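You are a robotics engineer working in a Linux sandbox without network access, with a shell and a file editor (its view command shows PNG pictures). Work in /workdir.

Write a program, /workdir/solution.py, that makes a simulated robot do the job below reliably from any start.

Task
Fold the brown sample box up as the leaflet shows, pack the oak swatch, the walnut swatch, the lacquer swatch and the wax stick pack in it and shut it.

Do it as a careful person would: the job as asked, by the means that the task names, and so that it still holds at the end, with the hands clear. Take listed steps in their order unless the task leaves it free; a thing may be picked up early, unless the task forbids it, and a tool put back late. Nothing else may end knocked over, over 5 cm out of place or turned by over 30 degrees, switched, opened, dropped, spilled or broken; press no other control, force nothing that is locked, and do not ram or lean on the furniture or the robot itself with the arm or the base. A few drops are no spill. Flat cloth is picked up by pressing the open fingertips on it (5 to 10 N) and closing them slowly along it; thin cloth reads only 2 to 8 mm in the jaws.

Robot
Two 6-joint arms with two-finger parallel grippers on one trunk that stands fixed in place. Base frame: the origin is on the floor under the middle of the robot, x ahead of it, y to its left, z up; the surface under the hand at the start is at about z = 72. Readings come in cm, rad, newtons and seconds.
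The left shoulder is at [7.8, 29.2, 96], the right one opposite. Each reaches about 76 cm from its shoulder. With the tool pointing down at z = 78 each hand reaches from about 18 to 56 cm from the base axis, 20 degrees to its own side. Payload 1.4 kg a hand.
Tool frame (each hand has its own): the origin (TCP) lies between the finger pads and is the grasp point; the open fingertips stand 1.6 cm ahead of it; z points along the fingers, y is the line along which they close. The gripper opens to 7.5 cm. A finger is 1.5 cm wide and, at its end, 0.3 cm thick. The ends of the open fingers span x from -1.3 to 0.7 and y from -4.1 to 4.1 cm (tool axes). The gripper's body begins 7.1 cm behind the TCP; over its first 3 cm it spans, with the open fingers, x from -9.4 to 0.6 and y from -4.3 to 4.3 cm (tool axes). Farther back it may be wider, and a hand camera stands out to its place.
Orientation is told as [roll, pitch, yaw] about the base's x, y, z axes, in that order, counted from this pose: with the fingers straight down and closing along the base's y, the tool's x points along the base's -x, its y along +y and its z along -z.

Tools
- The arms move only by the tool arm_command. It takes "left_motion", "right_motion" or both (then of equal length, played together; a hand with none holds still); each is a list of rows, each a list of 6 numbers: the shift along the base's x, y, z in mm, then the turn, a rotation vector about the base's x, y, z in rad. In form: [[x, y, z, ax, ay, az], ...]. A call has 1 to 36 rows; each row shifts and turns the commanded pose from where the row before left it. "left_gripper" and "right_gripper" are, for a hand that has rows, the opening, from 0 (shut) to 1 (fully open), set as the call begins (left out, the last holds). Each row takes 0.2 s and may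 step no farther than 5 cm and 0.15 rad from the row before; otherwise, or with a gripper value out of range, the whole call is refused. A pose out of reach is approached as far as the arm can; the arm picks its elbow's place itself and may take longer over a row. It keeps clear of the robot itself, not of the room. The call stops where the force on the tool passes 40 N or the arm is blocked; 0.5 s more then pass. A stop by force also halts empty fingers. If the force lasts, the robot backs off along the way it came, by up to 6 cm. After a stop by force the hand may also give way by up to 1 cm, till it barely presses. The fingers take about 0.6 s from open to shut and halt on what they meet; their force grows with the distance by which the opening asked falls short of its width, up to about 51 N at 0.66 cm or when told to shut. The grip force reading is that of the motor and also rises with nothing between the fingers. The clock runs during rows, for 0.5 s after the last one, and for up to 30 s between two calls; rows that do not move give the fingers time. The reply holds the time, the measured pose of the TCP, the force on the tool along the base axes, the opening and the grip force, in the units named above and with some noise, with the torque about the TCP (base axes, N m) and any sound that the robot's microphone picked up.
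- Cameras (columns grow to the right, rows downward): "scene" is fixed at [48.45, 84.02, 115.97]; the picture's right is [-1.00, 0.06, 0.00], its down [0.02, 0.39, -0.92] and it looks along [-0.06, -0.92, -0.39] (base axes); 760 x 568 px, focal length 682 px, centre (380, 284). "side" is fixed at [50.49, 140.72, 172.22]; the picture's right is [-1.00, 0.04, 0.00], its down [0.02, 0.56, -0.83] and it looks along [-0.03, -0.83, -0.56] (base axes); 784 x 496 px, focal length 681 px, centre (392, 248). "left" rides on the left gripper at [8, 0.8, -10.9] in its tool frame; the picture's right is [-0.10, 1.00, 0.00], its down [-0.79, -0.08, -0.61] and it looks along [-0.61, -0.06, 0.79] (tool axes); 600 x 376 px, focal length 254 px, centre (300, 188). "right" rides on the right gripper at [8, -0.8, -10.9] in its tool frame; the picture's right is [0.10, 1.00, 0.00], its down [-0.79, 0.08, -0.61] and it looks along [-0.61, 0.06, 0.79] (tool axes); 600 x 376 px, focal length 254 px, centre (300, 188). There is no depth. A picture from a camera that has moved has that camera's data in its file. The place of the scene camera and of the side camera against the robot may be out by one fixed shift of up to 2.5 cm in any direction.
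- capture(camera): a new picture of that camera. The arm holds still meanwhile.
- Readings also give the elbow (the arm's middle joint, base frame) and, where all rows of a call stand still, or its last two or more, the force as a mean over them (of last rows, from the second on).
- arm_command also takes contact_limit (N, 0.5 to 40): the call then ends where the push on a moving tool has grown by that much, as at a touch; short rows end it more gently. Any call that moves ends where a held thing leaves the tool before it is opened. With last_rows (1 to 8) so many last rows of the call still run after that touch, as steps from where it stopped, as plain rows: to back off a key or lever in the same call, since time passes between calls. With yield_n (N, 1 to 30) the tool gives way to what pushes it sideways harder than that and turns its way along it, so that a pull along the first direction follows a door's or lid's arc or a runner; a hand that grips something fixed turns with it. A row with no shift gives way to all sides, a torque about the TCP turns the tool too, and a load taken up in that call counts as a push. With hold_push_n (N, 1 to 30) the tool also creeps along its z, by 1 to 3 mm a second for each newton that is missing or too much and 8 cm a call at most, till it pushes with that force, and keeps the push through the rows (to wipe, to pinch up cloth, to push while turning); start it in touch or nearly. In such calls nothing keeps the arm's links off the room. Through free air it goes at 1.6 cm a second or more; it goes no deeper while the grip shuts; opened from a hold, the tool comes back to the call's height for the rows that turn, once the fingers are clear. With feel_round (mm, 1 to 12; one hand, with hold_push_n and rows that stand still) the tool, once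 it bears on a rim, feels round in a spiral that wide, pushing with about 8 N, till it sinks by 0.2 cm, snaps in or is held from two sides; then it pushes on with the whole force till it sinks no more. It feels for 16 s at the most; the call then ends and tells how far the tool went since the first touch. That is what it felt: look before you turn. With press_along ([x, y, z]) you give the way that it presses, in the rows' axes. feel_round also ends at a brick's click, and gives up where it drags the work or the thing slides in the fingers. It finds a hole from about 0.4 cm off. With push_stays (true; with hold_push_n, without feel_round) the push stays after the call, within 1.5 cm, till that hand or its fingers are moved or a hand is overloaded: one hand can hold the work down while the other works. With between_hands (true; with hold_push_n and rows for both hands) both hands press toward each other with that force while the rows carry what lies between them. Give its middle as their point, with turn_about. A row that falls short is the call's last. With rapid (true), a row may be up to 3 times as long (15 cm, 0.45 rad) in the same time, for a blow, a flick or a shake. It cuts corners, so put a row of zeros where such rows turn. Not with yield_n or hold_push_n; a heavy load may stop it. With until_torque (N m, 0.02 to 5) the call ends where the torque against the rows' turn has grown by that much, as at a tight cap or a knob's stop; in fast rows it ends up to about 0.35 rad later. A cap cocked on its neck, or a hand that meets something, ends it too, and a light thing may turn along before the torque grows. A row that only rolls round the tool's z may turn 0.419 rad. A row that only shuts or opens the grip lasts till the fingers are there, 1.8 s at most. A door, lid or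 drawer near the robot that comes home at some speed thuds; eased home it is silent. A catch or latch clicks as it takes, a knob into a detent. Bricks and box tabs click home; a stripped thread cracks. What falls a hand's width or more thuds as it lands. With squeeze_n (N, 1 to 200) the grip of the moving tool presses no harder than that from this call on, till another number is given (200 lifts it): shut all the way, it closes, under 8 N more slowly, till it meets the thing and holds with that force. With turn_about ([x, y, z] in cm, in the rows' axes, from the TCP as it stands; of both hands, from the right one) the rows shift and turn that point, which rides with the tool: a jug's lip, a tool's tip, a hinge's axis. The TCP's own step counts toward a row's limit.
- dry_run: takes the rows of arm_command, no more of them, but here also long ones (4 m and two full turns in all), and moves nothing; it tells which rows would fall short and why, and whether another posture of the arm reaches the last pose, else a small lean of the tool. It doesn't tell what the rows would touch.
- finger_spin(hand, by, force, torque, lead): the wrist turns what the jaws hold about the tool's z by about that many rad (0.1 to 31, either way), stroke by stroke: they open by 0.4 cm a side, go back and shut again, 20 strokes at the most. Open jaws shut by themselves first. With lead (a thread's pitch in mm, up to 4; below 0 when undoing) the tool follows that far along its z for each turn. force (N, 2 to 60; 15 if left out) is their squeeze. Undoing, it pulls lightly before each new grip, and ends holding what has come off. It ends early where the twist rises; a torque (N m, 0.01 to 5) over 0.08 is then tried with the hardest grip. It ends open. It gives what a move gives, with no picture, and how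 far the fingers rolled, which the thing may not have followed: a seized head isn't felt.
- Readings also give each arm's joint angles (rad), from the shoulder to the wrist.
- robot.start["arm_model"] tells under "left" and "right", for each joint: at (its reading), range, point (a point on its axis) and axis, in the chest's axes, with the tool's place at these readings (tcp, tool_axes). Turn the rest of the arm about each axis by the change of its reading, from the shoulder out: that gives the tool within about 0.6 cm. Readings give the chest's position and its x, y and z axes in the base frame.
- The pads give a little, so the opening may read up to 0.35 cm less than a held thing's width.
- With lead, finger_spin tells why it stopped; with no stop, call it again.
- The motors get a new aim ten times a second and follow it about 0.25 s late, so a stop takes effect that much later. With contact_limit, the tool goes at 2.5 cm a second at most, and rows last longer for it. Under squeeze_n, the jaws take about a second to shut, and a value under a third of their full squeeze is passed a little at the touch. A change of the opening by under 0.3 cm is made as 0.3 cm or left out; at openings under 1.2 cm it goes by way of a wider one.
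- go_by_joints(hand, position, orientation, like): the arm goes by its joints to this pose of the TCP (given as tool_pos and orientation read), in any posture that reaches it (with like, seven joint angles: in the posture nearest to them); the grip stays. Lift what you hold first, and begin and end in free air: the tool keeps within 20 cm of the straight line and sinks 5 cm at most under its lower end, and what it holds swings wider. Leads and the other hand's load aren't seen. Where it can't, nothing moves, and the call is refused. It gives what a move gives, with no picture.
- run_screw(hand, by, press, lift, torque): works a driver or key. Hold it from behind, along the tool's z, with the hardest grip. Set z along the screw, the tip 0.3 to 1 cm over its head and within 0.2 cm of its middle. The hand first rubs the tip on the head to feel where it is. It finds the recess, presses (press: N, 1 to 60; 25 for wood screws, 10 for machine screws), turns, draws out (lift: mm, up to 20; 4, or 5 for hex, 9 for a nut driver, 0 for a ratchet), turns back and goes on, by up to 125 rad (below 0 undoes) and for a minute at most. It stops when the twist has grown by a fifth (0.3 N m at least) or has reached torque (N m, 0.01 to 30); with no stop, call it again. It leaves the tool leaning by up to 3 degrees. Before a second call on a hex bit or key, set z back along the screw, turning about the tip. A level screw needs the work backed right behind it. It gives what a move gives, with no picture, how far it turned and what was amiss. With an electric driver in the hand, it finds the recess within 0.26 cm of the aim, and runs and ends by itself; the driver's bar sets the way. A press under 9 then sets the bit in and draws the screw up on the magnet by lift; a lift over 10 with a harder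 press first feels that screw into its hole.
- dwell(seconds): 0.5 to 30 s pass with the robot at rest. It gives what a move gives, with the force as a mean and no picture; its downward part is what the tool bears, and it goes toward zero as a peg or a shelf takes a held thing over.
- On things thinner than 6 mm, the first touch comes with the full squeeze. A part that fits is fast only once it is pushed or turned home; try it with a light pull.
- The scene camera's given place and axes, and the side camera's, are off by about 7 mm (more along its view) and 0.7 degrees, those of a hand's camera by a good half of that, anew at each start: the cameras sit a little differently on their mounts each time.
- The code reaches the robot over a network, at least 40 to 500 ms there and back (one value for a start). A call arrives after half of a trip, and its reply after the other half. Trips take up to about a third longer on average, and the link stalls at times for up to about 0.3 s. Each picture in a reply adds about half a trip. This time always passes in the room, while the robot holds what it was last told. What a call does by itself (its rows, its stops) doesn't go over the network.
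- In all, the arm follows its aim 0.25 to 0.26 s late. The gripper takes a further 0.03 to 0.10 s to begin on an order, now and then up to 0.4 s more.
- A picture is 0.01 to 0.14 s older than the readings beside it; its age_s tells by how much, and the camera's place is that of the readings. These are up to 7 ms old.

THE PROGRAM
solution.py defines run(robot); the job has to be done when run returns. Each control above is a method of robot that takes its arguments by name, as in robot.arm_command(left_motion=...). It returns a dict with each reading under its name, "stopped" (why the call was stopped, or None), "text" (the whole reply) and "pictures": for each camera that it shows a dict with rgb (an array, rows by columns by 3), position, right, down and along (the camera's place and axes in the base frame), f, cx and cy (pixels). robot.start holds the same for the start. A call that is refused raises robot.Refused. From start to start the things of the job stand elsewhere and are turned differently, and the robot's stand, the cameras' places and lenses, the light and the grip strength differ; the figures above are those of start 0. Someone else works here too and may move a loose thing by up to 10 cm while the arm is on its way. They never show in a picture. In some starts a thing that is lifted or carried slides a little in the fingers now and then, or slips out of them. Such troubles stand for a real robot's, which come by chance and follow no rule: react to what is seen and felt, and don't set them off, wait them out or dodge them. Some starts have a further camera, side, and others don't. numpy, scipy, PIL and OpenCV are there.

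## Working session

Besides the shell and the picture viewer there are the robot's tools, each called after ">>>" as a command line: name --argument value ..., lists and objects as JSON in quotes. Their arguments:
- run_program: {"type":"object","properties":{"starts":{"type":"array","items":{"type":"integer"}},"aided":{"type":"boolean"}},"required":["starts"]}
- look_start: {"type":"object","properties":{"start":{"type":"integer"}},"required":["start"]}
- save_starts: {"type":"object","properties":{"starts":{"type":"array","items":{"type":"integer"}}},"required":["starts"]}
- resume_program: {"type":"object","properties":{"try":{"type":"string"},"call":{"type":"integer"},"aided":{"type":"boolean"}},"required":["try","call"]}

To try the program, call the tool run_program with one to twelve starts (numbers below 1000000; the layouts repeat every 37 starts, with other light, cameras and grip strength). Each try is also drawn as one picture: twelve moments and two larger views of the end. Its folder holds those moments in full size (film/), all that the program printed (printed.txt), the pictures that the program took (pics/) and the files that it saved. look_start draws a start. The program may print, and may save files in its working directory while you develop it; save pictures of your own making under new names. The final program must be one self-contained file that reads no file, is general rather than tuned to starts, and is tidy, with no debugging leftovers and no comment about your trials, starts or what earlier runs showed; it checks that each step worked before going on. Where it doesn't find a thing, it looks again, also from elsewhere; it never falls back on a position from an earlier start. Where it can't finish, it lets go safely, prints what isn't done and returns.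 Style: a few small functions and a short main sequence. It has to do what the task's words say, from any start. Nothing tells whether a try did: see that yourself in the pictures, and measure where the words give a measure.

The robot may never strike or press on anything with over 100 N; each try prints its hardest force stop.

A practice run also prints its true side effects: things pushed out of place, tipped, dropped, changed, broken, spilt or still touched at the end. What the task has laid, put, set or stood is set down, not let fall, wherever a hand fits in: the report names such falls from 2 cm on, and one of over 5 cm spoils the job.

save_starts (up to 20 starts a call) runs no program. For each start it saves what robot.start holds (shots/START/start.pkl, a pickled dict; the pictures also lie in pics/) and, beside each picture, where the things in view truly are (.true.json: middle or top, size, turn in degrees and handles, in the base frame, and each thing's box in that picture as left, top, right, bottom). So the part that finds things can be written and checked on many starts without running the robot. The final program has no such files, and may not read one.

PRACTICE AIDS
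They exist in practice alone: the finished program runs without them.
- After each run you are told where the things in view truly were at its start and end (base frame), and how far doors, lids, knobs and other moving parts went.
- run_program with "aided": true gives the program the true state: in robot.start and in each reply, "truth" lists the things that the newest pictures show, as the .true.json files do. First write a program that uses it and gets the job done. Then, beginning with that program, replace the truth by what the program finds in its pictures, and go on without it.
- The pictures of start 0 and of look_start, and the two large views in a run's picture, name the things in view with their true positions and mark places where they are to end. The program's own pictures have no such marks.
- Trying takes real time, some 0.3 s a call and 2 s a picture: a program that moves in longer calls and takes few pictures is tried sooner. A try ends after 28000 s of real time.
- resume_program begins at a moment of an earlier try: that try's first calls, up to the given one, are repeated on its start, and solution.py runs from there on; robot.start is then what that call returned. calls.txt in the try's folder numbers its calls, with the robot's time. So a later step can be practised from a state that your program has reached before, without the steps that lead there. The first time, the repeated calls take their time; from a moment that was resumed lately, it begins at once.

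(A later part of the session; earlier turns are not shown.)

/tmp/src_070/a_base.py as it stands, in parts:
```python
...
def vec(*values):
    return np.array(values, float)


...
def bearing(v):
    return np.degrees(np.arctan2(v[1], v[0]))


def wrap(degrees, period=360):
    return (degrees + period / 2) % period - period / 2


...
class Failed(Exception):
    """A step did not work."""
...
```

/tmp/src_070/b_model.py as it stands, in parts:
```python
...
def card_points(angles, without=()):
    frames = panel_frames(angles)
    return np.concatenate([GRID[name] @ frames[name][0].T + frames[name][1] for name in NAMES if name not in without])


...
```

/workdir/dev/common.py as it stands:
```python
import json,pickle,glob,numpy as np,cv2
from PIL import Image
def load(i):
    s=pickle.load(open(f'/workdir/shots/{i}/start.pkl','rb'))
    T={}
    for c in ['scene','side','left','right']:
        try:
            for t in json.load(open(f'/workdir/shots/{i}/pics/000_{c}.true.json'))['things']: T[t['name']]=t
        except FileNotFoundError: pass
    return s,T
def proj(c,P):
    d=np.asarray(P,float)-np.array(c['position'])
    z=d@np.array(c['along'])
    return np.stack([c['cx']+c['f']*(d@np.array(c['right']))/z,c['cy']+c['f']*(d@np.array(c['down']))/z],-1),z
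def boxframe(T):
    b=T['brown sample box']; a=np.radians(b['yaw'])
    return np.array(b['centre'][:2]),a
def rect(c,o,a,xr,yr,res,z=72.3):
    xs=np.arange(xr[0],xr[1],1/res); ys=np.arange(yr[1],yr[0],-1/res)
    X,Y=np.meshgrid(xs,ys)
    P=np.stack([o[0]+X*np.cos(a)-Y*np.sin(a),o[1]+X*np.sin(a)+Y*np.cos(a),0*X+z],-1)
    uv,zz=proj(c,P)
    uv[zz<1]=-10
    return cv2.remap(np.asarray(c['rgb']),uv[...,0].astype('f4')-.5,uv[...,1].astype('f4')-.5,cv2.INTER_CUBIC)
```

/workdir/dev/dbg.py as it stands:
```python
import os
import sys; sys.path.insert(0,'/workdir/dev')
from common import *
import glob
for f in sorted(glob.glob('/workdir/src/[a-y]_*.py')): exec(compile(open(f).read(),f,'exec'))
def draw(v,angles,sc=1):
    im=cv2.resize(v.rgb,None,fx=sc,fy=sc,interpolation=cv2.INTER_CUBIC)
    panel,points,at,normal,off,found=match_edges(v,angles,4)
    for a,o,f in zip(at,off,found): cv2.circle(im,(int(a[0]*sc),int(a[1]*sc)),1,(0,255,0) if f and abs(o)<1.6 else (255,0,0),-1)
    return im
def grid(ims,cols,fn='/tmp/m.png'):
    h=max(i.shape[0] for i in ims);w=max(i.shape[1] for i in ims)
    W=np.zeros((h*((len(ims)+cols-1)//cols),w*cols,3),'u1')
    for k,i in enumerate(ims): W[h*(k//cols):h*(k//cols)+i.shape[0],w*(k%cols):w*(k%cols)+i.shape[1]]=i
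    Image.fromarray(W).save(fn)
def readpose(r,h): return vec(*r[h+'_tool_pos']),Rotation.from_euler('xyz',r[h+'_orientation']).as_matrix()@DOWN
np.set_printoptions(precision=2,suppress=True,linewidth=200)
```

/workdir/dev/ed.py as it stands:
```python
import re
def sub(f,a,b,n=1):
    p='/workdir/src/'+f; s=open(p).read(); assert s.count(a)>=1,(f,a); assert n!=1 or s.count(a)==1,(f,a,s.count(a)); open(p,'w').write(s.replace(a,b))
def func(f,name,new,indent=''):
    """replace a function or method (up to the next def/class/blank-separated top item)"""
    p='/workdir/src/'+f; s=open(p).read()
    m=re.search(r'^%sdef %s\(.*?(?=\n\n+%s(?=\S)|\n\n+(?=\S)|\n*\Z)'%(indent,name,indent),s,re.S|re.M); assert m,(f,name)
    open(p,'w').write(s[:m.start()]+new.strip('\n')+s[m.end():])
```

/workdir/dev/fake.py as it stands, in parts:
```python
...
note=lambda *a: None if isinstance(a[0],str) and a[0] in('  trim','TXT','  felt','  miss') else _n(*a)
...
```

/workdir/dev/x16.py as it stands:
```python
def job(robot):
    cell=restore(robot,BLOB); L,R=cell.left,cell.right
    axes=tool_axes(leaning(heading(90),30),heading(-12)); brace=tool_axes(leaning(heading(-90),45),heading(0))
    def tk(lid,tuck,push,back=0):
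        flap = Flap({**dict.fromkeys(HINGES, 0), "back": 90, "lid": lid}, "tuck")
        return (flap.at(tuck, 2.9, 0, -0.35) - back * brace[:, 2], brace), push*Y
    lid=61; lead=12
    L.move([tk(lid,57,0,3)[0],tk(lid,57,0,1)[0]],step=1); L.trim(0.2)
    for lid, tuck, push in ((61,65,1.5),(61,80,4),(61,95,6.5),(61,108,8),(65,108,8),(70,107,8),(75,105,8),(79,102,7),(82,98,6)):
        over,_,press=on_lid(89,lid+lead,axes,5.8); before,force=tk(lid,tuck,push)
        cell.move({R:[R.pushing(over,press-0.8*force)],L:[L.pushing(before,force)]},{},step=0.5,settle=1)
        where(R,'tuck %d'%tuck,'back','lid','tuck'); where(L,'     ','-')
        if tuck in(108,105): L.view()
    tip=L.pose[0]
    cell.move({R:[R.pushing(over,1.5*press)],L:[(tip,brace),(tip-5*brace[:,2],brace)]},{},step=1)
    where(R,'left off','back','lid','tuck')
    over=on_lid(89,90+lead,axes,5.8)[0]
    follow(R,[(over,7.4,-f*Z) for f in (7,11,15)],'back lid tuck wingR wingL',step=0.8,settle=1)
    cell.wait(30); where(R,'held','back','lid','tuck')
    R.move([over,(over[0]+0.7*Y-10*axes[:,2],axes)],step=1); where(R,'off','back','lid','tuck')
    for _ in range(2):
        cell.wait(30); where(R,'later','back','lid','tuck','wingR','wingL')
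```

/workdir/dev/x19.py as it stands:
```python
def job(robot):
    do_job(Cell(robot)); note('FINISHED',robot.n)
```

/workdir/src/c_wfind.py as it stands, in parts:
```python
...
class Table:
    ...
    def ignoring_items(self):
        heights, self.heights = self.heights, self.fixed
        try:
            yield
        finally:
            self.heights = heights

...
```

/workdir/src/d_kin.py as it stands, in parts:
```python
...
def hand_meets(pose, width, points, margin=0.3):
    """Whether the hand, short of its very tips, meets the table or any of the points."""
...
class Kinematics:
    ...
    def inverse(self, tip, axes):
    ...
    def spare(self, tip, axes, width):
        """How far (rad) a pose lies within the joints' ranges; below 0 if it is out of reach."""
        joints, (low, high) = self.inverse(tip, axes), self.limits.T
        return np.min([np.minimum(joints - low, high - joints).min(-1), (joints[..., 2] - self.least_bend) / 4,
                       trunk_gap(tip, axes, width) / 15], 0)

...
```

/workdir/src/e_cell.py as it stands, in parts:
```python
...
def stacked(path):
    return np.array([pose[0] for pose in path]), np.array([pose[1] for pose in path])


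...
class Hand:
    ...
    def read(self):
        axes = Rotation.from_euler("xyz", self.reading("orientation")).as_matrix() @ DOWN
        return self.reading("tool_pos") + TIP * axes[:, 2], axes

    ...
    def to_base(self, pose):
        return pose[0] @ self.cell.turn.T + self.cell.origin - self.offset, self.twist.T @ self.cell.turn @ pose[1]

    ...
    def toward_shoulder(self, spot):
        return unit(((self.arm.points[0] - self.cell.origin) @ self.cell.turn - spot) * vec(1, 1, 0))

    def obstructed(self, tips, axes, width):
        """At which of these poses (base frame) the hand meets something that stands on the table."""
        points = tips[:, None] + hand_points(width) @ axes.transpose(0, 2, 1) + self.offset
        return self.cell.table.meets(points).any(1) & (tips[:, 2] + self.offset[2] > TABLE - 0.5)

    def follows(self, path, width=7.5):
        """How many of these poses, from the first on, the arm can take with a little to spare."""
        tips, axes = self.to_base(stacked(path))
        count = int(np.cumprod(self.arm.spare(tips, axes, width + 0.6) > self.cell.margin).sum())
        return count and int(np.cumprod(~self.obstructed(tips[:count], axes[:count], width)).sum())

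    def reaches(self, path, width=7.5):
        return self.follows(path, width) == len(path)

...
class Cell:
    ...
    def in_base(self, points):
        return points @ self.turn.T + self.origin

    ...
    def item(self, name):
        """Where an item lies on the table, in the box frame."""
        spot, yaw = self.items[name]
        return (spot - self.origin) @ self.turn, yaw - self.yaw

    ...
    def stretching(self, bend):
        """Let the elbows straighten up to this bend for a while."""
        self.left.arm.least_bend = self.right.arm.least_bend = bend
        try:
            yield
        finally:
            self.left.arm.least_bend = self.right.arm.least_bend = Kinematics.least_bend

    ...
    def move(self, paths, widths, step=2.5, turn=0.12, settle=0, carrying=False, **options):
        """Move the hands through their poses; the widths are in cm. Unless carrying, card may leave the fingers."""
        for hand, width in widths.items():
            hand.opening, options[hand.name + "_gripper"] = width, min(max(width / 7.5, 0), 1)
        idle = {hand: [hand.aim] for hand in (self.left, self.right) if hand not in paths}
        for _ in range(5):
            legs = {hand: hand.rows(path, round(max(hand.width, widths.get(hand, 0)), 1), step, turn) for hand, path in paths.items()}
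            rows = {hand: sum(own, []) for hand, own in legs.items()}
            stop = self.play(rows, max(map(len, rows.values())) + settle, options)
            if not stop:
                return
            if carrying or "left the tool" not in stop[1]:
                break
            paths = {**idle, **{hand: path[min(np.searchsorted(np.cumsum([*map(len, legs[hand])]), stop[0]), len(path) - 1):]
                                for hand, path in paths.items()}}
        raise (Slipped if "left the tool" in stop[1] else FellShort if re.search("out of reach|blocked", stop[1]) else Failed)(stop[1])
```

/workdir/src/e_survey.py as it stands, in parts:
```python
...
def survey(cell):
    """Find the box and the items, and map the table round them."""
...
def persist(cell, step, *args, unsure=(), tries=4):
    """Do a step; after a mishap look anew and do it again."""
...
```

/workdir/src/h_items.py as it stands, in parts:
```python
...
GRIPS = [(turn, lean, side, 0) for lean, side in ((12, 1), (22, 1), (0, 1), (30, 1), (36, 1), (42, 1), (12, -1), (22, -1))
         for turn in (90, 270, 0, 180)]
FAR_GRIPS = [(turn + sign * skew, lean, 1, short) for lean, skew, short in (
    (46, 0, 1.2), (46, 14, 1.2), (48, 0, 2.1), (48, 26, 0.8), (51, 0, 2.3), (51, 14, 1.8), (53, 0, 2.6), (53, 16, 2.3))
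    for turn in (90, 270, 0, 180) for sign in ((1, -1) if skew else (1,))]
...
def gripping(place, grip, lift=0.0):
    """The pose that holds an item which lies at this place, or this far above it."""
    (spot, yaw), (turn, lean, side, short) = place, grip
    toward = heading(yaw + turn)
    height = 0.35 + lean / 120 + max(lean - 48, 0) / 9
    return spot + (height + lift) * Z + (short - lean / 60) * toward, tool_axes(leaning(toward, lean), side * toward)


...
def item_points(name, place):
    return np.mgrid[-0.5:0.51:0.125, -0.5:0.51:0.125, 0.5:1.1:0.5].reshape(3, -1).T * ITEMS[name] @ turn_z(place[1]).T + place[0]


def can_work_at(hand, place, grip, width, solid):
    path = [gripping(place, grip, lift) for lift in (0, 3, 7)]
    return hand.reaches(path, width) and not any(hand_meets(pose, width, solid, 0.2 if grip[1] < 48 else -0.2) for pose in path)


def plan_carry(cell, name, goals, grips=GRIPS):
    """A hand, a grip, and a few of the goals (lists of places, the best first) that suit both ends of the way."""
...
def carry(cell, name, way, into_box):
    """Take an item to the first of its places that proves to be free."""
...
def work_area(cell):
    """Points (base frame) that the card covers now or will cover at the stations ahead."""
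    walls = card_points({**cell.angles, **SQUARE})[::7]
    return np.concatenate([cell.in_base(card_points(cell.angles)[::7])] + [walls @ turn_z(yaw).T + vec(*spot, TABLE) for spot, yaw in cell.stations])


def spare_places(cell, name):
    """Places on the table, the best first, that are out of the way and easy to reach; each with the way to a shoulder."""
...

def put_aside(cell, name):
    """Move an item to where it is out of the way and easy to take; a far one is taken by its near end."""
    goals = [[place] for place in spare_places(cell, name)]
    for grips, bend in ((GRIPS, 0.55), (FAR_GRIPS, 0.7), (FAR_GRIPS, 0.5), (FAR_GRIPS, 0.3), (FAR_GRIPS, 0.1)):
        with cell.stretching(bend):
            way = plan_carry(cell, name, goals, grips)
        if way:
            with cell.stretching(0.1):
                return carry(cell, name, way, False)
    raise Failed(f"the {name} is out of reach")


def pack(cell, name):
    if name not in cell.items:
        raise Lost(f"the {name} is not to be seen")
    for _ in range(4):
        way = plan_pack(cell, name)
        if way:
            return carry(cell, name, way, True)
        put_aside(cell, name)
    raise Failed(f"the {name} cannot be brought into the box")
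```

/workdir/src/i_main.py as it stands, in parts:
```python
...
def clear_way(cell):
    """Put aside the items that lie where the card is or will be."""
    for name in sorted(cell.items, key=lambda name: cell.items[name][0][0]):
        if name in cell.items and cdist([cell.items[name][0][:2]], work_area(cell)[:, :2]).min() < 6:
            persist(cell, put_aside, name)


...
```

```bash
cd /workdir; cat > /tmp/t4.py <<'E'
exec(open('/workdir/dev/dbg.py').read())
for st,name in ((4,'walnut swatch'),(12,'oak swatch'),(3,'wax stick pack'),(34,'wax stick pack'),(17,'lacquer swatch')):
    S,T=load(st); K=Kinematics(S,'left'); K.least_bend=0.1
    c=vec(*T[name]['centre'][:2],72); yaw=T[name]['yaw']; sh=bearing(K.points[0]-c)
    print(st,c,'yaw-vs-shoulder',wrap(yaw-sh,180),np.linalg.norm((K.points[0]-c)[:2]))
    r=[]
    for g in FAR_GRIPS:
        sp=[K.inverse(*gripping((c,yaw),g,l))[2] for l in (0,3,7)]
        s2=min(K.spare(*gripping((c,yaw),g,l),8.1) for l in (0,3,7))
        r.append((round(s2,3),g,np.round(sp,2)))
    for x in sorted(r,key=lambda x:-x[0])[:4]: print('   ',x)
E
python3 /tmp/t4.py
```

```text
4 [76.  13.6 72. ] yaw-vs-shoulder 88.18576130218764 71.895479691007
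    (np.float64(0.14), (270, 53, 1, 2.6), array([0.66, 0.68, 0.66]))
    (np.float64(0.084), (286, 53, 1, 2.3), array([0.44, 0.48, 0.44]))
    (np.float64(0.078), (270, 51, 1, 2.3), array([0.42, 0.46, 0.41]))
    (np.float64(0.035), (270, 46, 1, 1.2), array([0.24, 0.24, 0.24]))
12 [77.6 22.1 72. ] yaw-vs-shoulder -71.70372651891589 72.03450562057047
    (np.float64(0.117), (254, 53, 1, 2.3), array([0.57, 0.6 , 0.57]))
    (np.float64(0.035), (270, 46, 1, 1.2), array([0.24, 0.24, 0.24]))
    (np.float64(0.035), (180, 46, 1, 1.2), array([0.24, 0.24, 0.24]))
    (np.float64(0.035), (284, 46, 1, 1.2), array([0.24, 0.24, 0.24]))
3 [74.2 13.6 72. ] yaw-vs-shoulder 17.503357765557325 70.14918745074672
    (np.float64(0.193), (-16, 53, 1, 2.3), array([0.87, 0.89, 0.88]))
    (np.float64(0.173), (0, 53, 1, 2.6), array([0.79, 0.81, 0.79]))
    (np.float64(0.152), (-14, 51, 1, 1.8), array([0.71, 0.73, 0.71]))
    (np.float64(0.136), (0, 51, 1, 2.3), array([0.65, 0.67, 0.64]))
34 [71.1  5.6 72. ] yaw-vs-shoulder 51.557009876196105 69.51658938699453
    (np.float64(0.164), (286, 53, 1, 2.3), array([0.76, 0.78, 0.76]))
    (np.float64(0.096), (284, 51, 1, 1.8), array([0.51, 0.53, 0.49]))
    (np.float64(0.035), (270, 46, 1, 1.2), array([0.24, 0.24, 0.24]))
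    (np.float64(0.035), (0, 46, 1, 1.2), array([0.24, 0.24, 0.24]))
17 [75.2 20.5 72. ] yaw-vs-shoulder -73.19123973655164 69.84769215944074
    (np.float64(0.203), (74, 53, 1, 2.3), array([0.91, 0.93, 0.91]))
    (np.float64(0.186), (90, 53, 1, 2.6), array([0.84, 0.86, 0.84]))
    (np.float64(0.164), (76, 51, 1, 1.8), array([0.76, 0.78, 0.76]))
    (np.float64(0.152), (90, 51, 1, 2.3), array([0.72, 0.73, 0.71]))
```

```bash
cd /workdir; cat > dev/x20.py <<'E'
def job(robot):
    cell=Cell(robot); survey(cell); name='walnut swatch'
    goals=[[p] for p in spare_places(cell,name)]
    hand=cell.left
    note([ (round(np.linalg.norm((cell.in_base(g[0][0])-hand.arm.points[0])[:2]))) for g in goals])
    solid=np.concatenate([card_points(cell.angles,['floor'])]+[item_points(o,cell.item(o)) for o in cell.items if o!=name]); solid=solid[solid[:,2]>.6]
    with cell.stretching(0.1), cell.table.ignoring_items():
        for g in FAR_GRIPS:
            path=[gripping(cell.item(name),g,l) for l in (0,3,7)]
            if hand.reaches(path):
                note(g,[hand_meets(p,7.5,solid,-.2) for p in path],sum(can_work_at(hand,(s[0][0],s[0][1]-g[0]),g,7.5,solid) for s in goals))
            elif g[1]==53 and g[0]==270: note('no',g,hand.follows(path),hand.obstructed(*hand.to_base(stacked(path)),7.5))
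E
python3 dev/fake.py dev/x20.py 4
```

```text
[95, 97, 99, 94, 101, 97, 98, 94, 100, 96, 103, 102, 98, 93, 95, 100, 102, 93, 99, 98, 103, 101, 105, 103, 95, 60, 58]
(270, 51, 1, 2.3) [np.True_, np.False_, np.False_] 2
(270, 53, 1, 2.6) [np.True_, np.False_, np.False_] 2
(286, 53, 1, 2.3) [np.True_, np.False_, np.False_] 2
END 

0.1s
```

```bash
cd /workdir; cat >> dev/x20.py <<'E'
    for o in cell.items: note(o,cell.items[o][0],hand_meets(gripping(cell.item(name),(270,53,1,2.6)),7.5,item_points(o,cell.item(o)),-.2))
    note(cell.table.free[::6,::6][9:22,4:24].round().astype(int).tolist())
E
python3 dev/fake.py dev/x20.py 4 | tail -8 | sed 's/\], \[/\n/g'
```

```text
oak swatch [67.3,16.9,72.0] False
walnut swatch [76.0,13.6,72.0] False
lacquer swatch [65.3,1.6,72.0] False
wax stick pack [57.0,17.4,72.0] True
[[18, 22, 22, 18, 14, 11, 6, 2, 0, 0, 0, 0, 0, 0, 0, 0, 0, 0, 0, 0
22, 26, 27, 23, 19, 15, 10, 6, 1, 0, 0, 0, 0, 0, 0, 0, 0, 0, 0, 0
26, 30, 31, 28, 23, 19, 14, 10, 6, 1, 0, 0, 0, 0, 0, 0, 0, 0, 0, 0
30, 32, 31, 31, 27, 23, 18, 14, 10, 6, 1, 0, 0, 0, 0, 0, 0, 0, 0, 0
28, 26, 25, 25, 23, 22, 22, 18, 14, 10, 6, 1, 0, 0, 0, 0, 0, 0, 0, 0
22, 21, 19, 19, 18, 16, 16, 18, 18, 14, 10, 6, 1, 0, 0, 0, 0, 0, 0, 0
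17, 15, 13, 13, 13, 10, 10, 13, 18, 18, 14, 10, 6, 1, 0, 0, 0, 0, 0, 0
11, 9, 7, 8, 8, 4, 5, 9, 13, 18, 18, 14, 10, 6, 1, 0, 0, 0, 0, 0
6, 4, 2, 3, 2, 0, 1, 5, 9, 13, 18, 18, 14, 10, 6, 1, 0, 0, 0, 0
2, 0, 0, 0, 0, 0, 0, 1, 5, 9, 13, 16, 12, 8, 4, 0, 0, 0, 0, 0
1, 0, 0, 0, 0, 0, 0, 0, 1, 5, 9, 12, 8, 4, 0, 0, 0, 0, 0, 0
1, 0, 0, 0, 0, 0, 0, 0, 0, 1, 5, 8, 4, 0, 0, 0, 0, 0, 0, 0
0, 0, 0, 0, 0, 0, 0, 0, 0, 0, 1, 4, 0, 0, 0, 0, 0, 0, 0, 0]]
END 

0.1s
```

View /workdir/shots/4/pics/000_scene.png

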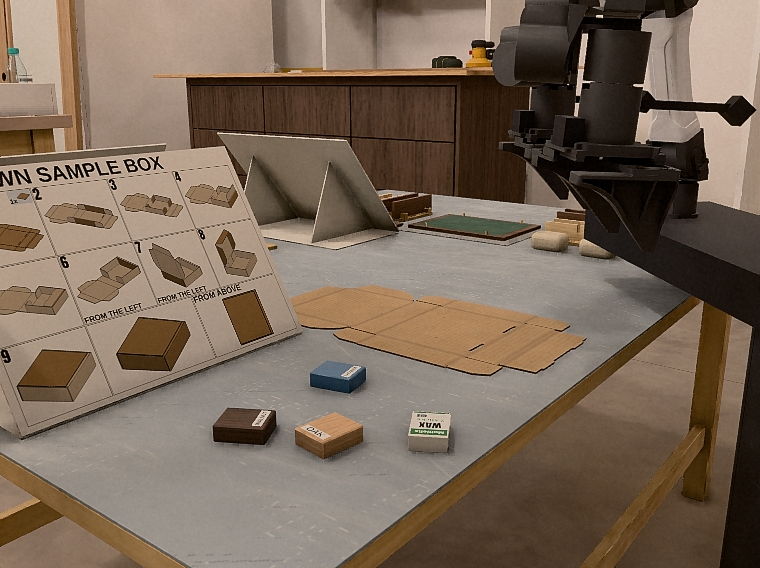

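```bash
cd /workdir; cat > /tmp/e.py <<'E'
exec(open('/workdir/dev/ed.py').read())
f='h_items.py'
func(f,'put_aside','''
def plan_aside(cell, name):
    """A way to take an item to where it is out of the way and easy to take; a far one is taken by its near end."""
    goals = [[place] for place in spare_places(cell, name)]
    for grips, bend in ((GRIPS, 0.55), (FAR_GRIPS, 0.7), (FAR_GRIPS, 0.5), (FAR_GRIPS, 0.3), (FAR_GRIPS, 0.1)):
        with cell.stretching(bend):
            way = plan_carry(cell, name, goals, grips)
        if way:
            return way


def put_aside(cell, name):
    """Move an item out of the way, or else another one that hinders the hand from taking it."""
    spot = cell.item(name)[0]
    before = spot + 14 * cell.left.toward_shoulder(spot)
    for moved in sorted(cell.items, key=lambda other: (other != name) * np.linalg.norm(cell.item(other)[0] - before)):
        way = plan_aside(cell, moved)
        if way:
            with cell.stretching(0.1):
                return carry(cell, moved, way, False)
    raise Failed(f"the {name} is out of reach")
''')
sub(f,'''    for _ in range(4):
        way = plan_pack''','''    for _ in range(5):
        way = plan_pack''')
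sub('i_main.py','''        if name in cell.items and cdist([cell.items[name][0][:2]], work_area(cell)[:, :2]).min() < 6:
            persist(cell, put_aside, name)
''','''        for _ in range(2):
            if name in cell.items and cdist([cell.items[name][0][:2]], work_area(cell)[:, :2]).min() < 6:
                persist(cell, put_aside, name)
''')
E
python3 /tmp/e.py; dev/dry x19.py 4 34;  grep -e '^--- carry' -e FAILED /tmp/fake/out4.txt | cut -c1-120; dev/mk2 dev/x19.py; cp -r src /tmp/src_071
```

```text
4 FINISHED 508 carry 8 steer 6 haz 2 unr 0 16.3s | plan_pinch plan_pinch plan_press  | 
34 FINISHED 491 carry 7 steer 8 haz 5 unr 0 26.9s | plan_pinch plan_pinch plan_roll plan_close plan_roll  | 
--- carry oak swatch left 76 46 1 1.2 [-11.7,-20.28,0.0] -112.57 3
--- carry oak swatch right 180 30 1 0 [-3.2,3.3,0.3] -270 3
--- carry wax stick pack left 180 22 1 0 [-11.7,-20.28,0.0] -216.57 3
--- carry walnut swatch left 270 53 1 2.6 [-22.12,-27.58,0.0] -293.24 3
--- carry walnut swatch left 270 30 1 0 [3.2,3.3,0.3] -360 3
--- carry lacquer swatch right -14 51 1 1.8 [-5.28,33.42,0.0] -14.43 3
--- carry lacquer swatch right 90 12 1 0 [-3.2,-2.6,0.3] -180 2
--- carry wax stick pack left 90 12 1 0 [3.2,-2.6,0.3] -180 1
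```

>>> run_program --starts '[0,3,4,6,10,12,14,17,22,26,29,34]' --aided true

```text
start 0: the program ran to its end; ended at 2334 s after 962 calls; force stops 0; side effects: none; picture: runs/071_start0/film.png
truly, at the start (base frame, cm): brown sample box middle [30.3, -16.4, 72.1], turned -151.0 degrees; oak swatch middle [46.5, 10.3, 72.9], turned -82.0 degrees; brown sample box inside top [30.4, -16.5, 72.3], turned -151.0 degrees; walnut swatch middle [52.3, 24.5, 72.9], turned 78.0 degrees; lacquer swatch middle [55.9, 7.0, 72.9], turned -88.0 degrees; wax stick pack middle [33.9, 9.0, 72.9], turned 120.0 degrees; brown sample box front wall middle [25.5, -7.6, 72.1], turned to -0.0 degrees (shut 90.0, open 0.0); brown sample box wall top middle [24.2, -5.2, 72.1], turned to -0.0 degrees (shut 90.0, open 0.0); brown sample box inner wall middle [22.9, -2.9, 72.1], turned to 0.0 degrees (shut 90.0, open 0.0); brown sample box right front ear middle [15.7, -12.6, 72.1], turned to -0.0 degrees (shut 90.0, open 0.0); brown sample box left front ear middle [35.0, -2.1, 72.1], turned to -0.0 degrees (shut 90.0, open 0.0); brown sample box right side middle [20.6, -21.6, 72.1], turned to 0.0 degrees (shut 90.0, open 0.0); brown sample box left side middle [39.9, -11.1, 72.1], turned to 0.0 degrees (shut 90.0, open 0.0); brown sample box back wall middle [35.1, -25.2, 72.1], turned to -0.0 degrees (shut 90.0, open 0.0); brown sample box right back ear middle [25.4, -30.4, 72.1], turned to 0.0 degrees (shut 90.0, open 0.0); brown sample box left back ear middle [44.7, -19.9, 72.1], turned to 0.0 degrees (shut 90.0, open 0.0)
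truly, at the end (base frame, cm): brown sample box middle [38.6, -16.0, 72.1], turned -178.0 degrees; oak swatch middle [42.2, -20.3, 73.2], turned -177.0 degrees; brown sample box inside top [38.6, -16.2, 72.3], turned -178.0 degrees; walnut swatch middle [35.7, -20.6, 73.2], turned 0.0 degrees; lacquer swatch middle [41.8, -14.0, 73.2], turned -178.0 degrees; wax stick pack middle [35.2, -14.0, 73.2], turned 2.0 degrees; brown sample box right back ear middle [32.8, -23.6, 74.4], turned to 89.5 degrees (shut 90.0, open 0.0); brown sample box back wall middle [38.8, -23.8, 74.5], turned to 87.6 degrees (shut 90.0, open 0.0); brown sample box right lid wing middle [30.8, -16.8, 74.8], turned to 103.0 degrees (shut 90.0, open 0.0); brown sample box right side middle [30.0, -16.3, 74.5], turned to 91.6 degrees (shut 90.0, open 0.0); brown sample box lid middle [38.6, -16.7, 76.5], turned to 95.1 degrees (shut 90.0, open 0.0); brown sample box left back ear middle [44.8, -23.2, 74.5], turned to 89.4 degrees (shut 90.0, open 0.0); brown sample box wall top middle [38.3, -8.7, 76.9], turned to 88.3 degrees (shut 90.0, open 0.0); brown sample box right front ear middle [32.7, -8.9, 74.4], turned to 89.6 degrees (shut 90.0, open 0.0); brown sample box left lid wing middle [46.8, -16.3, 74.7], turned to 87.8 degrees (shut 90.0, open 0.0); brown sample box lid flap middle [38.3, -9.5, 74.3], turned to 84.6 degrees (shut 90.0, open 0.0)
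truly, parts that move: brown sample box front wall turns from 90 (shut) to 0 (open) degrees: -0 at the start, -0.2 to 91.1 on the way, 89.4 at the end; brown sample box wall top turns from 90 (shut) to 0 (open) degrees: -0 at the start, -0.1 to 90.3 on the way, 88.3 at the end; brown sample box inner wall turns from 90 (shut) to 0 (open) degrees: 0 at the start, -0.4 to 125.1 on the way, 90.8 at the end; brown sample box right front ear turns from 90 (shut) to 0 (open) degrees: -0 at the start, -20.4 to 148.6 on the way, 89.6 at the end; brown sample box left front ear turns from 90 (shut) to 0 (open) degrees: -0 at the start, -45.1 to 149.9 on the way, 89.6 at the end; brown sample box right side turns from 90 (shut) to 0 (open) degrees: 0 at the start, 0 to 143.6 on the way, 91.6 at the end; brown sample box left side turns from 90 (shut) to 0 (open) degrees: 0 at the start, 0 to 152.3 on the way, 89.7 at the end; brown sample box back wall turns from 90 (shut) to 0 (open) degrees: -0 at the start, -1.2 to 90.5 on the way, 87.6 at the end

start 3: the program ran to its end; ended at 2330 s after 1096 calls; force stops 0; side effects: none; picture: runs/071_start3/film.png
truly, at the start (base frame, cm): brown sample box middle [40.6, -13.2, 72.1], turned -169.0 degrees; oak swatch middle [52.2, 12.4, 72.9], turned -77.0 degrees; brown sample box inside top [40.7, -13.4, 72.3], turned -169.0 degrees; walnut swatch middle [67.7, 2.5, 72.9], turned 32.0 degrees; lacquer swatch middle [61.1, -7.3, 72.9], turned -154.0 degrees; wax stick pack middle [74.2, 13.6, 72.9], turned -176.0 degrees; brown sample box inner wall middle [37.7, 1.8, 72.1], turned to -0.0 degrees (shut 90.0, open 0.0); brown sample box wall top middle [38.2, -0.8, 72.1], turned to -0.0 degrees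 (shut 90.0, open 0.0); brown sample box right side middle [29.8, -15.3, 72.1], turned to 0.0 degrees (shut 90.0, open 0.0); brown sample box front wall middle [38.7, -3.4, 72.1], turned to -0.0 degrees (shut 90.0, open 0.0); brown sample box right back ear middle [31.8, -25.1, 72.1], turned to 0.0 degrees (shut 90.0, open 0.0); brown sample box left front ear middle [49.5, -1.1, 72.1], turned to -0.0 degrees (shut 90.0, open 0.0); brown sample box right front ear middle [27.9, -5.3, 72.1], turned to -0.0 degrees (shut 90.0, open 0.0); brown sample box back wall middle [42.6, -23.1, 72.1], turned to -0.0 degrees (shut 90.0, open 0.0); brown sample box right lid wing middle [34.6, -34.6, 72.1], turned to 0.0 degrees (shut 90.0, open 0.0); brown sample box lid middle [44.4, -32.4, 72.1], turned to 0.0 degrees (shut 90.0, open 0.0)
truly, at the end (base frame, cm): brown sample box middle [42.7, -11.9, 72.1], turned -163.0 degrees; oak swatch middle [47.3, -15.2, 73.2], turned -163.0 degrees; brown sample box inside top [42.7, -12.1, 72.3], turned -163.0 degrees; walnut swatch middle [41.3, -16.8, 73.2], turned 17.0 degrees; lacquer swatch middle [45.1, -8.3, 73.2], turned -163.0 degrees; wax stick pack middle [75.6, 11.6, 72.9], turned -160.0 degrees; brown sample box right lid wing middle [40.0, -30.5, 80.2], turned to 100.7 degrees (shut 90.0, open 0.0); brown sample box right side middle [34.5, -14.4, 74.5], turned to 91.4 degrees (shut 90.0, open 0.0); brown sample box right back ear middle [39.1, -20.8, 74.4], turned to 87.3 degrees (shut 90.0, open 0.0); brown sample box wall top middle [40.6, -4.9, 76.9], turned to 84.0 degrees (shut 90.0, open 0.0); brown sample box right front ear middle [35.2, -6.5, 74.4], turned to 89.6 degrees (shut 90.0, open 0.0); brown sample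 box lid flap middle [49.3, -34.0, 84.1], turned to 80.0 degrees (shut 90.0, open 0.0); brown sample box lid middle [47.8, -28.9, 78.5], turned to -0.2 degrees (shut 90.0, open 0.0); brown sample box inner wall middle [40.7, -5.3, 74.6], turned to 95.1 degrees (shut 90.0, open 0.0); brown sample box front wall middle [40.5, -4.6, 74.5], turned to 89.4 degrees (shut 90.0, open 0.0); brown sample box back wall middle [45.5, -21.2, 73.4], turned to 32.5 degrees (shut 90.0, open 0.0)
truly, parts that move: brown sample box inner wall turns from 90 (shut) to 0 (open) degrees: -0 at the start, -0 to 135.1 on the way, 95.1 at the end; brown sample box wall top turns from 90 (shut) to 0 (open) degrees: -0 at the start, -1.2 to 85.9 on the way, 84 at the end; brown sample box right side turns from 90 (shut) to 0 (open) degrees: 0 at the start, 0 to 148 on the way, 91.4 at the end; brown sample box front wall turns from 90 (shut) to 0 (open) degrees: -0 at the start, -0.1 to 90.6 on the way, 89.4 at the end; brown sample box right back ear turns from 90 (shut) to 0 (open) degrees: 0 at the start, -27.8 to 149.1 on the way, 87.3 at the end; brown sample box left front ear turns from 90 (shut) to 0 (open) degrees: -0 at the start, -64.2 to 141 on the way, 89.6 at the end; brown sample box right front ear turns from 90 (shut) to 0 (open) degrees: -0 at the start, -27.8 to 147.4 on the way, 89.6 at the end; brown sample box back wall turns from 90 (shut) to 0 (open) degrees: -0 at the start, -1.2 to 72.7 on the way, 32.5 at the end

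start 4: the program ran to its end; ended at 2122 s after 1070 calls; force stops 0; side effects: none; picture: runs/071_start4/film.png
truly, at the start (base frame, cm): brown sample box middle [47.2, -16.2, 72.1], turned -135.0 degrees; oak swatch middle [67.3, 16.9, 72.9], turned 127.0 degrees; brown sample box inside top [47.3, -16.3, 72.3], turned -135.0 degrees; walnut swatch middle [76.0, 13.6, 72.9], turned -105.0 degrees; lacquer swatch middle [65.3, 1.6, 72.9], turned -121.0 degrees; wax stick pack middle [57.0, 17.4, 72.9], turned -14.0 degrees; brown sample box inner wall middle [36.3, -5.4, 72.1], turned to 0.0 degrees (shut 90.0, open 0.0); brown sample box right front ear middle [32.1, -16.8, 72.1], turned to -0.0 degrees (shut 90.0, open 0.0); brown sample box wall top middle [38.1, -7.3, 72.1], turned to -0.0 degrees (shut 90.0, open 0.0); brown sample box front wall middle [40.0, -9.1, 72.1], turned to -0.0 degrees (shut 90.0, open 0.0); brown sample box right side middle [39.4, -24.0, 72.1], turned to 0.0 degrees (shut 90.0, open 0.0); brown sample box left front ear middle [47.6, -1.2, 72.1], turned to -0.0 degrees (shut 90.0, open 0.0); brown sample box left side middle [54.9, -8.4, 72.1], turned to 0.0 degrees (shut 90.0, open 0.0); brown sample box right back ear middle [46.5, -31.0, 72.1], turned to 0.0 degrees (shut 90.0, open 0.0); brown sample box back wall middle [54.3, -23.3, 72.1], turned to -0.0 degrees (shut 90.0, open 0.0); brown sample box left back ear middle [62.0, -15.4, 72.1], turned to 0.0 degrees (shut 90.0, open 0.0)
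truly, at the end (base frame, cm): brown sample box middle [33.8, -13.3, 72.1], turned -154.0 degrees; oak swatch middle [38.8, -16.8, 73.2], turned 118.0 degrees; brown sample box inside top [33.9, -13.4, 72.3], turned -154.0 degrees; walnut swatch middle [76.0, 13.6, 72.9], turned -105.0 degrees; lacquer swatch middle [50.5, -44.8, 72.9], turned 173.0 degrees; wax stick pack middle [49.2, 8.8, 72.9], turned 63.0 degrees; brown sample box right lid wing middle [34.2, -31.7, 80.5], turned to 103.5 degrees (shut 90.0, open 0.0); brown sample box lid flap middle [43.8, -33.5, 84.7], turned to 77.7 degrees (shut 90.0, open 0.0); brown sample box lid middle [41.5, -28.9, 78.9], turned to -0.3 degrees (shut 90.0, open 0.0); brown sample box left front ear middle [35.8, -4.2, 74.6], turned to 89.6 degrees (shut 90.0, open 0.0); brown sample box right back ear middle [31.7, -22.6, 74.6], turned to 87.1 degrees (shut 90.0, open 0.0); brown sample box right side middle [26.0, -17.1, 74.5], turned to 88.6 degrees (shut 90.0, open 0.0); brown sample box wall top middle [30.6, -6.7, 76.9], turned to 79.2 degrees (shut 90.0, open 0.0); brown sample box front wall middle [30.4, -6.4, 74.5], turned to 89.5 degrees (shut 90.0, open 0.0); brown sample box inner wall middle [30.7, -7.0, 74.7], turned to 99.8 degrees (shut 90.0, open 0.0); brown sample box back wall middle [38.1, -21.9, 73.5], turned to 34.9 degrees (shut 90.0, open 0.0)
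truly, parts that move: brown sample box inner wall turns from 90 (shut) to 0 (open) degrees: 0 at the start, 0 to 127.9 on the way, 99.8 at the end; brown sample box right front ear turns from 90 (shut) to 0 (open) degrees: -0 at the start, -19.3 to 148.8 on the way, 89.6 at the end; brown sample box wall top turns from 90 (shut) to 0 (open) degrees: -0 at the start, -0.4 to 86.7 on the way, 79.2 at the end; brown sample box front wall turns from 90 (shut) to 0 (open) degrees: -0 at the start, -0.7 to 90.5 on the way, 89.5 at the end; brown sample box right side turns from 90 (shut) to 0 (open) degrees: 0 at the start, 0 to 143.6 on the way, 88.6 at the end; brown sample box left front ear turns from 90 (shut) to 0 (open) degrees: -0 at the start, -39.2 to 141.6 on the way, 89.6 at the end; brown sample box left side turns from 90 (shut) to 0 (open) degrees: 0 at the start, 0 to 150.8 on the way, 89 at the end; brown sample box right back ear turns from 90 (shut) to 0 (open) degrees: 0 at the start, -19.4 to 149 on the way, 87.1 at the end

start 6: the program ran to its end; ended at 2067 s after 894 calls; force stops 1, the hardest at 40 N; side effects: none; picture: runs/071_start6/film.png
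truly, at the start (base frame, cm): brown sample box middle [41.7, -16.2, 72.1], turned -112.0 degrees; oak swatch middle [34.0, 10.8, 72.9], turned 131.0 degrees; brown sample box inside top [41.9, -16.3, 72.3], turned -112.0 degrees; walnut swatch middle [49.8, 22.9, 72.9], turned 145.0 degrees; lacquer swatch middle [47.8, 4.9, 72.9], turned 121.0 degrees; wax stick pack middle [59.3, -1.7, 72.9], turned -31.0 degrees; brown sample box wall top middle [29.9, -11.5, 72.1], turned to -0.0 degrees (shut 90.0, open 0.0); brown sample box front wall middle [32.4, -12.5, 72.1], turned to -0.0 degrees (shut 90.0, open 0.0); brown sample box inner wall middle [27.5, -10.5, 72.1], turned to -0.0 degrees (shut 90.0, open 0.0); brown sample box right front ear middle [28.1, -22.6, 72.1], turned to -0.0 degrees (shut 90.0, open 0.0); brown sample box left front ear middle [36.3, -2.2, 72.1], turned to -0.0 degrees (shut 90.0, open 0.0); brown sample box right side middle [37.6, -26.4, 72.1], turned to 0.0 degrees (shut 90.0, open 0.0); brown sample box left side middle [45.8, -6.0, 72.1], turned to 0.0 degrees (shut 90.0, open 0.0); brown sample box back wall middle [51.0, -20.0, 72.1], turned to -0.0 degrees (shut 90.0, open 0.0); brown sample box right back ear middle [46.9, -30.1, 72.1], turned to 0.0 degrees (shut 90.0, open 0.0); brown sample box left back ear middle [55.1, -9.7, 72.1], turned to 0.0 degrees (shut 90.0, open 0.0)
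truly, at the end (base frame, cm): brown sample box middle [40.1, -12.7, 72.1], turned -166.0 degrees; oak swatch middle [44.6, -16.1, 73.2], turned -165.0 degrees; brown sample box inside top [40.2, -12.9, 72.3], turned -166.0 degrees; walnut swatch middle [38.5, -17.6, 73.2], turned 13.0 degrees; lacquer swatch middle [42.6, -9.3, 73.2], turned -166.0 degrees; wax stick pack middle [36.5, -11.6, 73.2], turned -167.0 degrees; brown sample box right back ear middle [36.1, -21.2, 74.4], turned to 89.5 degrees (shut 90.0, open 0.0); brown sample box right lid wing middle [32.6, -15.0, 74.8], turned to 100.6 degrees (shut 90.0, open 0.0); brown sample box right side middle [31.8, -14.7, 74.5], turned to 91.5 degrees (shut 90.0, open 0.0); brown sample box back wall middle [41.9, -20.2, 74.5], turned to 87.5 degrees (shut 90.0, open 0.0); brown sample box lid middle [40.3, -13.4, 76.5], turned to 95.0 degrees (shut 90.0, open 0.0); brown sample box left back ear middle [47.7, -18.4, 74.5], turned to 89.4 degrees (shut 90.0, open 0.0); brown sample box right front ear middle [32.9, -6.9, 74.4], turned to 89.6 degrees (shut 90.0, open 0.0); brown sample box wall top middle [38.4, -5.5, 76.9], turned to 84.1 degrees (shut 90.0, open 0.0); brown sample box lid flap middle [38.6, -6.4, 74.3], turned to 84.7 degrees (shut 90.0, open 0.0); brown sample box inner wall middle [38.5, -5.9, 74.6], turned to 95.0 degrees (shut 90.0, open 0.0)
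truly, parts that move: brown sample box wall top turns from 90 (shut) to 0 (open) degrees: -0 at the start, -0.2 to 85.7 on the way, 84.1 at the end; brown sample box front wall turns from 90 (shut) to 0 (open) degrees: -0 at the start, -0.2 to 90.6 on the way, 89.4 at the end; brown sample box inner wall turns from 90 (shut) to 0 (open) degrees: -0 at the start, -0 to 126.3 on the way, 95 at the end; brown sample box right front ear turns from 90 (shut) to 0 (open) degrees: -0 at the start, -27.8 to 149.4 on the way, 89.6 at the end; brown sample box left front ear turns from 90 (shut) to 0 (open) degrees: -0 at the start, -16.9 to 143.8 on the way, 89.6 at the end; brown sample box right side turns from 90 (shut) to 0 (open) degrees: 0 at the start, 0 to 148.1 on the way, 91.5 at the end; brown sample box left side turns from 90 (shut) to 0 (open) degrees: 0 at the start, 0 to 143.7 on the way, 89 at the end; brown sample box back wall turns from 90 (shut) to 0 (open) degrees: -0 at the start, -1 to 90.5 on the way, 87.5 at the end

start 10: the program ran to its end; ended at 1786 s after 817 calls; force stops 1, the hardest at 55 N; side effects: none; picture: runs/071_start10/film.png
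truly, at the start (base frame, cm): brown sample box middle [38.7, -21.9, 72.1], turned -141.0 degrees; oak swatch middle [48.2, 4.2, 72.9], turned 25.0 degrees; brown sample box inside top [38.9, -22.1, 72.3], turned -141.0 degrees; walnut swatch middle [63.5, 20.0, 72.9], turned 147.0 degrees; lacquer swatch middle [56.4, 10.2, 72.9], turned -109.0 degrees; wax stick pack middle [66.4, 11.2, 72.9], turned 49.0 degrees; brown sample box front wall middle [32.5, -14.1, 72.1], turned to -0.0 degrees (shut 90.0, open 0.0); brown sample box right side middle [30.1, -28.8, 72.1], turned to 0.0 degrees (shut 90.0, open 0.0); brown sample box wall top middle [30.8, -12.0, 72.1], turned to -0.0 degrees (shut 90.0, open 0.0); brown sample box right front ear middle [23.8, -20.8, 72.1], turned to -0.0 degrees (shut 90.0, open 0.0); brown sample box inner wall middle [29.2, -9.9, 72.1], turned to 0.0 degrees (shut 90.0, open 0.0); brown sample box back wall middle [45.0, -29.8, 72.1], turned to -0.0 degrees (shut 90.0, open 0.0); brown sample box left side middle [47.3, -15.1, 72.1], turned to 0.0 degrees (shut 90.0, open 0.0); brown sample box left front ear middle [40.9, -7.1, 72.1], turned to -0.0 degrees (shut 90.0, open 0.0); brown sample box right back ear middle [36.4, -36.6, 72.1], turned to 0.0 degrees (shut 90.0, open 0.0); brown sample box left back ear middle [53.6, -22.8, 72.1], turned to 0.0 degrees (shut 90.0, open 0.0)
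truly, at the end (base frame, cm): brown sample box middle [40.3, -11.9, 72.1], turned -175.0 degrees; oak swatch middle [43.9, -15.7, 73.2], turned 4.0 degrees; brown sample box inside top [40.3, -12.1, 72.3], turned -175.0 degrees; walnut swatch middle [37.6, -16.5, 73.2], turned 97.0 degrees; lacquer swatch middle [43.4, -9.3, 73.2], turned -175.0 degrees; wax stick pack middle [37.0, -9.9, 73.2], turned 4.0 degrees; brown sample box right back ear middle [34.9, -19.8, 74.5], turned to 89.4 degrees (shut 90.0, open 0.0); brown sample box back wall middle [40.9, -19.7, 74.5], turned to 87.1 degrees (shut 90.0, open 0.0); brown sample box right lid wing middle [32.5, -12.9, 75.5], turned to 101.6 degrees (shut 90.0, open 0.0); brown sample box right side middle [31.6, -12.7, 74.5], turned to 89.5 degrees (shut 90.0, open 0.0); brown sample box lid middle [40.3, -12.7, 77.3], turned to 89.5 degrees (shut 90.0, open 0.0); brown sample box left back ear middle [46.9, -18.7, 74.5], turned to 89.4 degrees (shut 90.0, open 0.0); brown sample box wall top middle [39.7, -4.6, 76.9], turned to 78.9 degrees (shut 90.0, open 0.0); brown sample box lid flap middle [39.7, -5.4, 75.8], turned to 89.4 degrees (shut 90.0, open 0.0); brown sample box left lid wing middle [48.2, -11.6, 75.5], turned to 98.6 degrees (shut 90.0, open 0.0); brown sample box inner wall middle [39.7, -5.0, 74.7], turned to 100.1 degrees (shut 90.0, open 0.0)
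truly, parts that move: brown sample box front wall turns from 90 (shut) to 0 (open) degrees: -0 at the start, -0.2 to 91.2 on the way, 89.5 at the end; brown sample box right side turns from 90 (shut) to 0 (open) degrees: 0 at the start, 0 to 141.7 on the way, 89.5 at the end; brown sample box wall top turns from 90 (shut) to 0 (open) degrees: -0 at the start, -0 to 80.7 on the way, 78.9 at the end; brown sample box right front ear turns from 90 (shut) to 0 (open) degrees: -0 at the start, -15.7 to 149.6 on the way, 89.6 at the end; brown sample box inner wall turns from 90 (shut) to 0 (open) degrees: 0 at the start, 0 to 127.5 on the way, 100.1 at the end; brown sample box back wall turns from 90 (shut) to 0 (open) degrees: -0 at the start, -1.1 to 90.5 on the way, 87.1 at the end; brown sample box left side turns from 90 (shut) to 0 (open) degrees: 0 at the start, 0 to 145.4 on the way, 89.5 at the end; brown sample box left front ear turns from 90 (shut) to 0 (open) degrees: -0 at the start, -21.2 to 142.5 on the way, 89.6 at the end

start 12: the program ran to its end; ended at 10 s after 9 calls; force stops 0; side effects: none; picture: runs/071_start12/film.png
truly, at the start (base frame, cm): brown sample box middle [37.8, -0.3, 72.1], turned -144.0 degrees; oak swatch middle [77.6, 22.1, 72.9], turned -78.0 degrees; brown sample box inside top [37.9, -0.5, 72.3], turned -144.0 degrees; walnut swatch middle [65.1, 11.2, 72.9], turned -116.0 degrees; lacquer swatch middle [56.1, 17.3, 72.9], turned 179.0 degrees; wax stick pack middle [66.0, 25.2, 72.9], turned 15.0 degrees; brown sample box right side middle [28.9, -6.7, 72.1], turned to 0.0 degrees (shut 90.0, open 0.0); brown sample box right front ear middle [22.9, 1.6, 72.1], turned to -0.0 degrees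 (shut 90.0, open 0.0); brown sample box right back ear middle [34.7, -14.8, 72.1], turned to 0.0 degrees (shut 90.0, open 0.0); brown sample box front wall middle [32.0, 7.8, 72.1], turned to -0.0 degrees (shut 90.0, open 0.0); brown sample box wall top middle [30.4, 10.0, 72.1], turned to -0.0 degrees (shut 90.0, open 0.0); brown sample box inner wall middle [28.9, 12.2, 72.1], turned to -0.0 degrees (shut 90.0, open 0.0); brown sample box back wall middle [43.7, -8.5, 72.1], turned to -0.0 degrees (shut 90.0, open 0.0); brown sample box left front ear middle [40.8, 14.4, 72.1], turned to -0.0 degrees (shut 90.0, open 0.0); brown sample box right lid wing middle [41.2, -22.3, 72.1], turned to 0.0 degrees (shut 90.0, open 0.0); brown sample box left side middle [46.8, 6.1, 72.1], turned to 0.0 degrees (shut 90.0, open 0.0)
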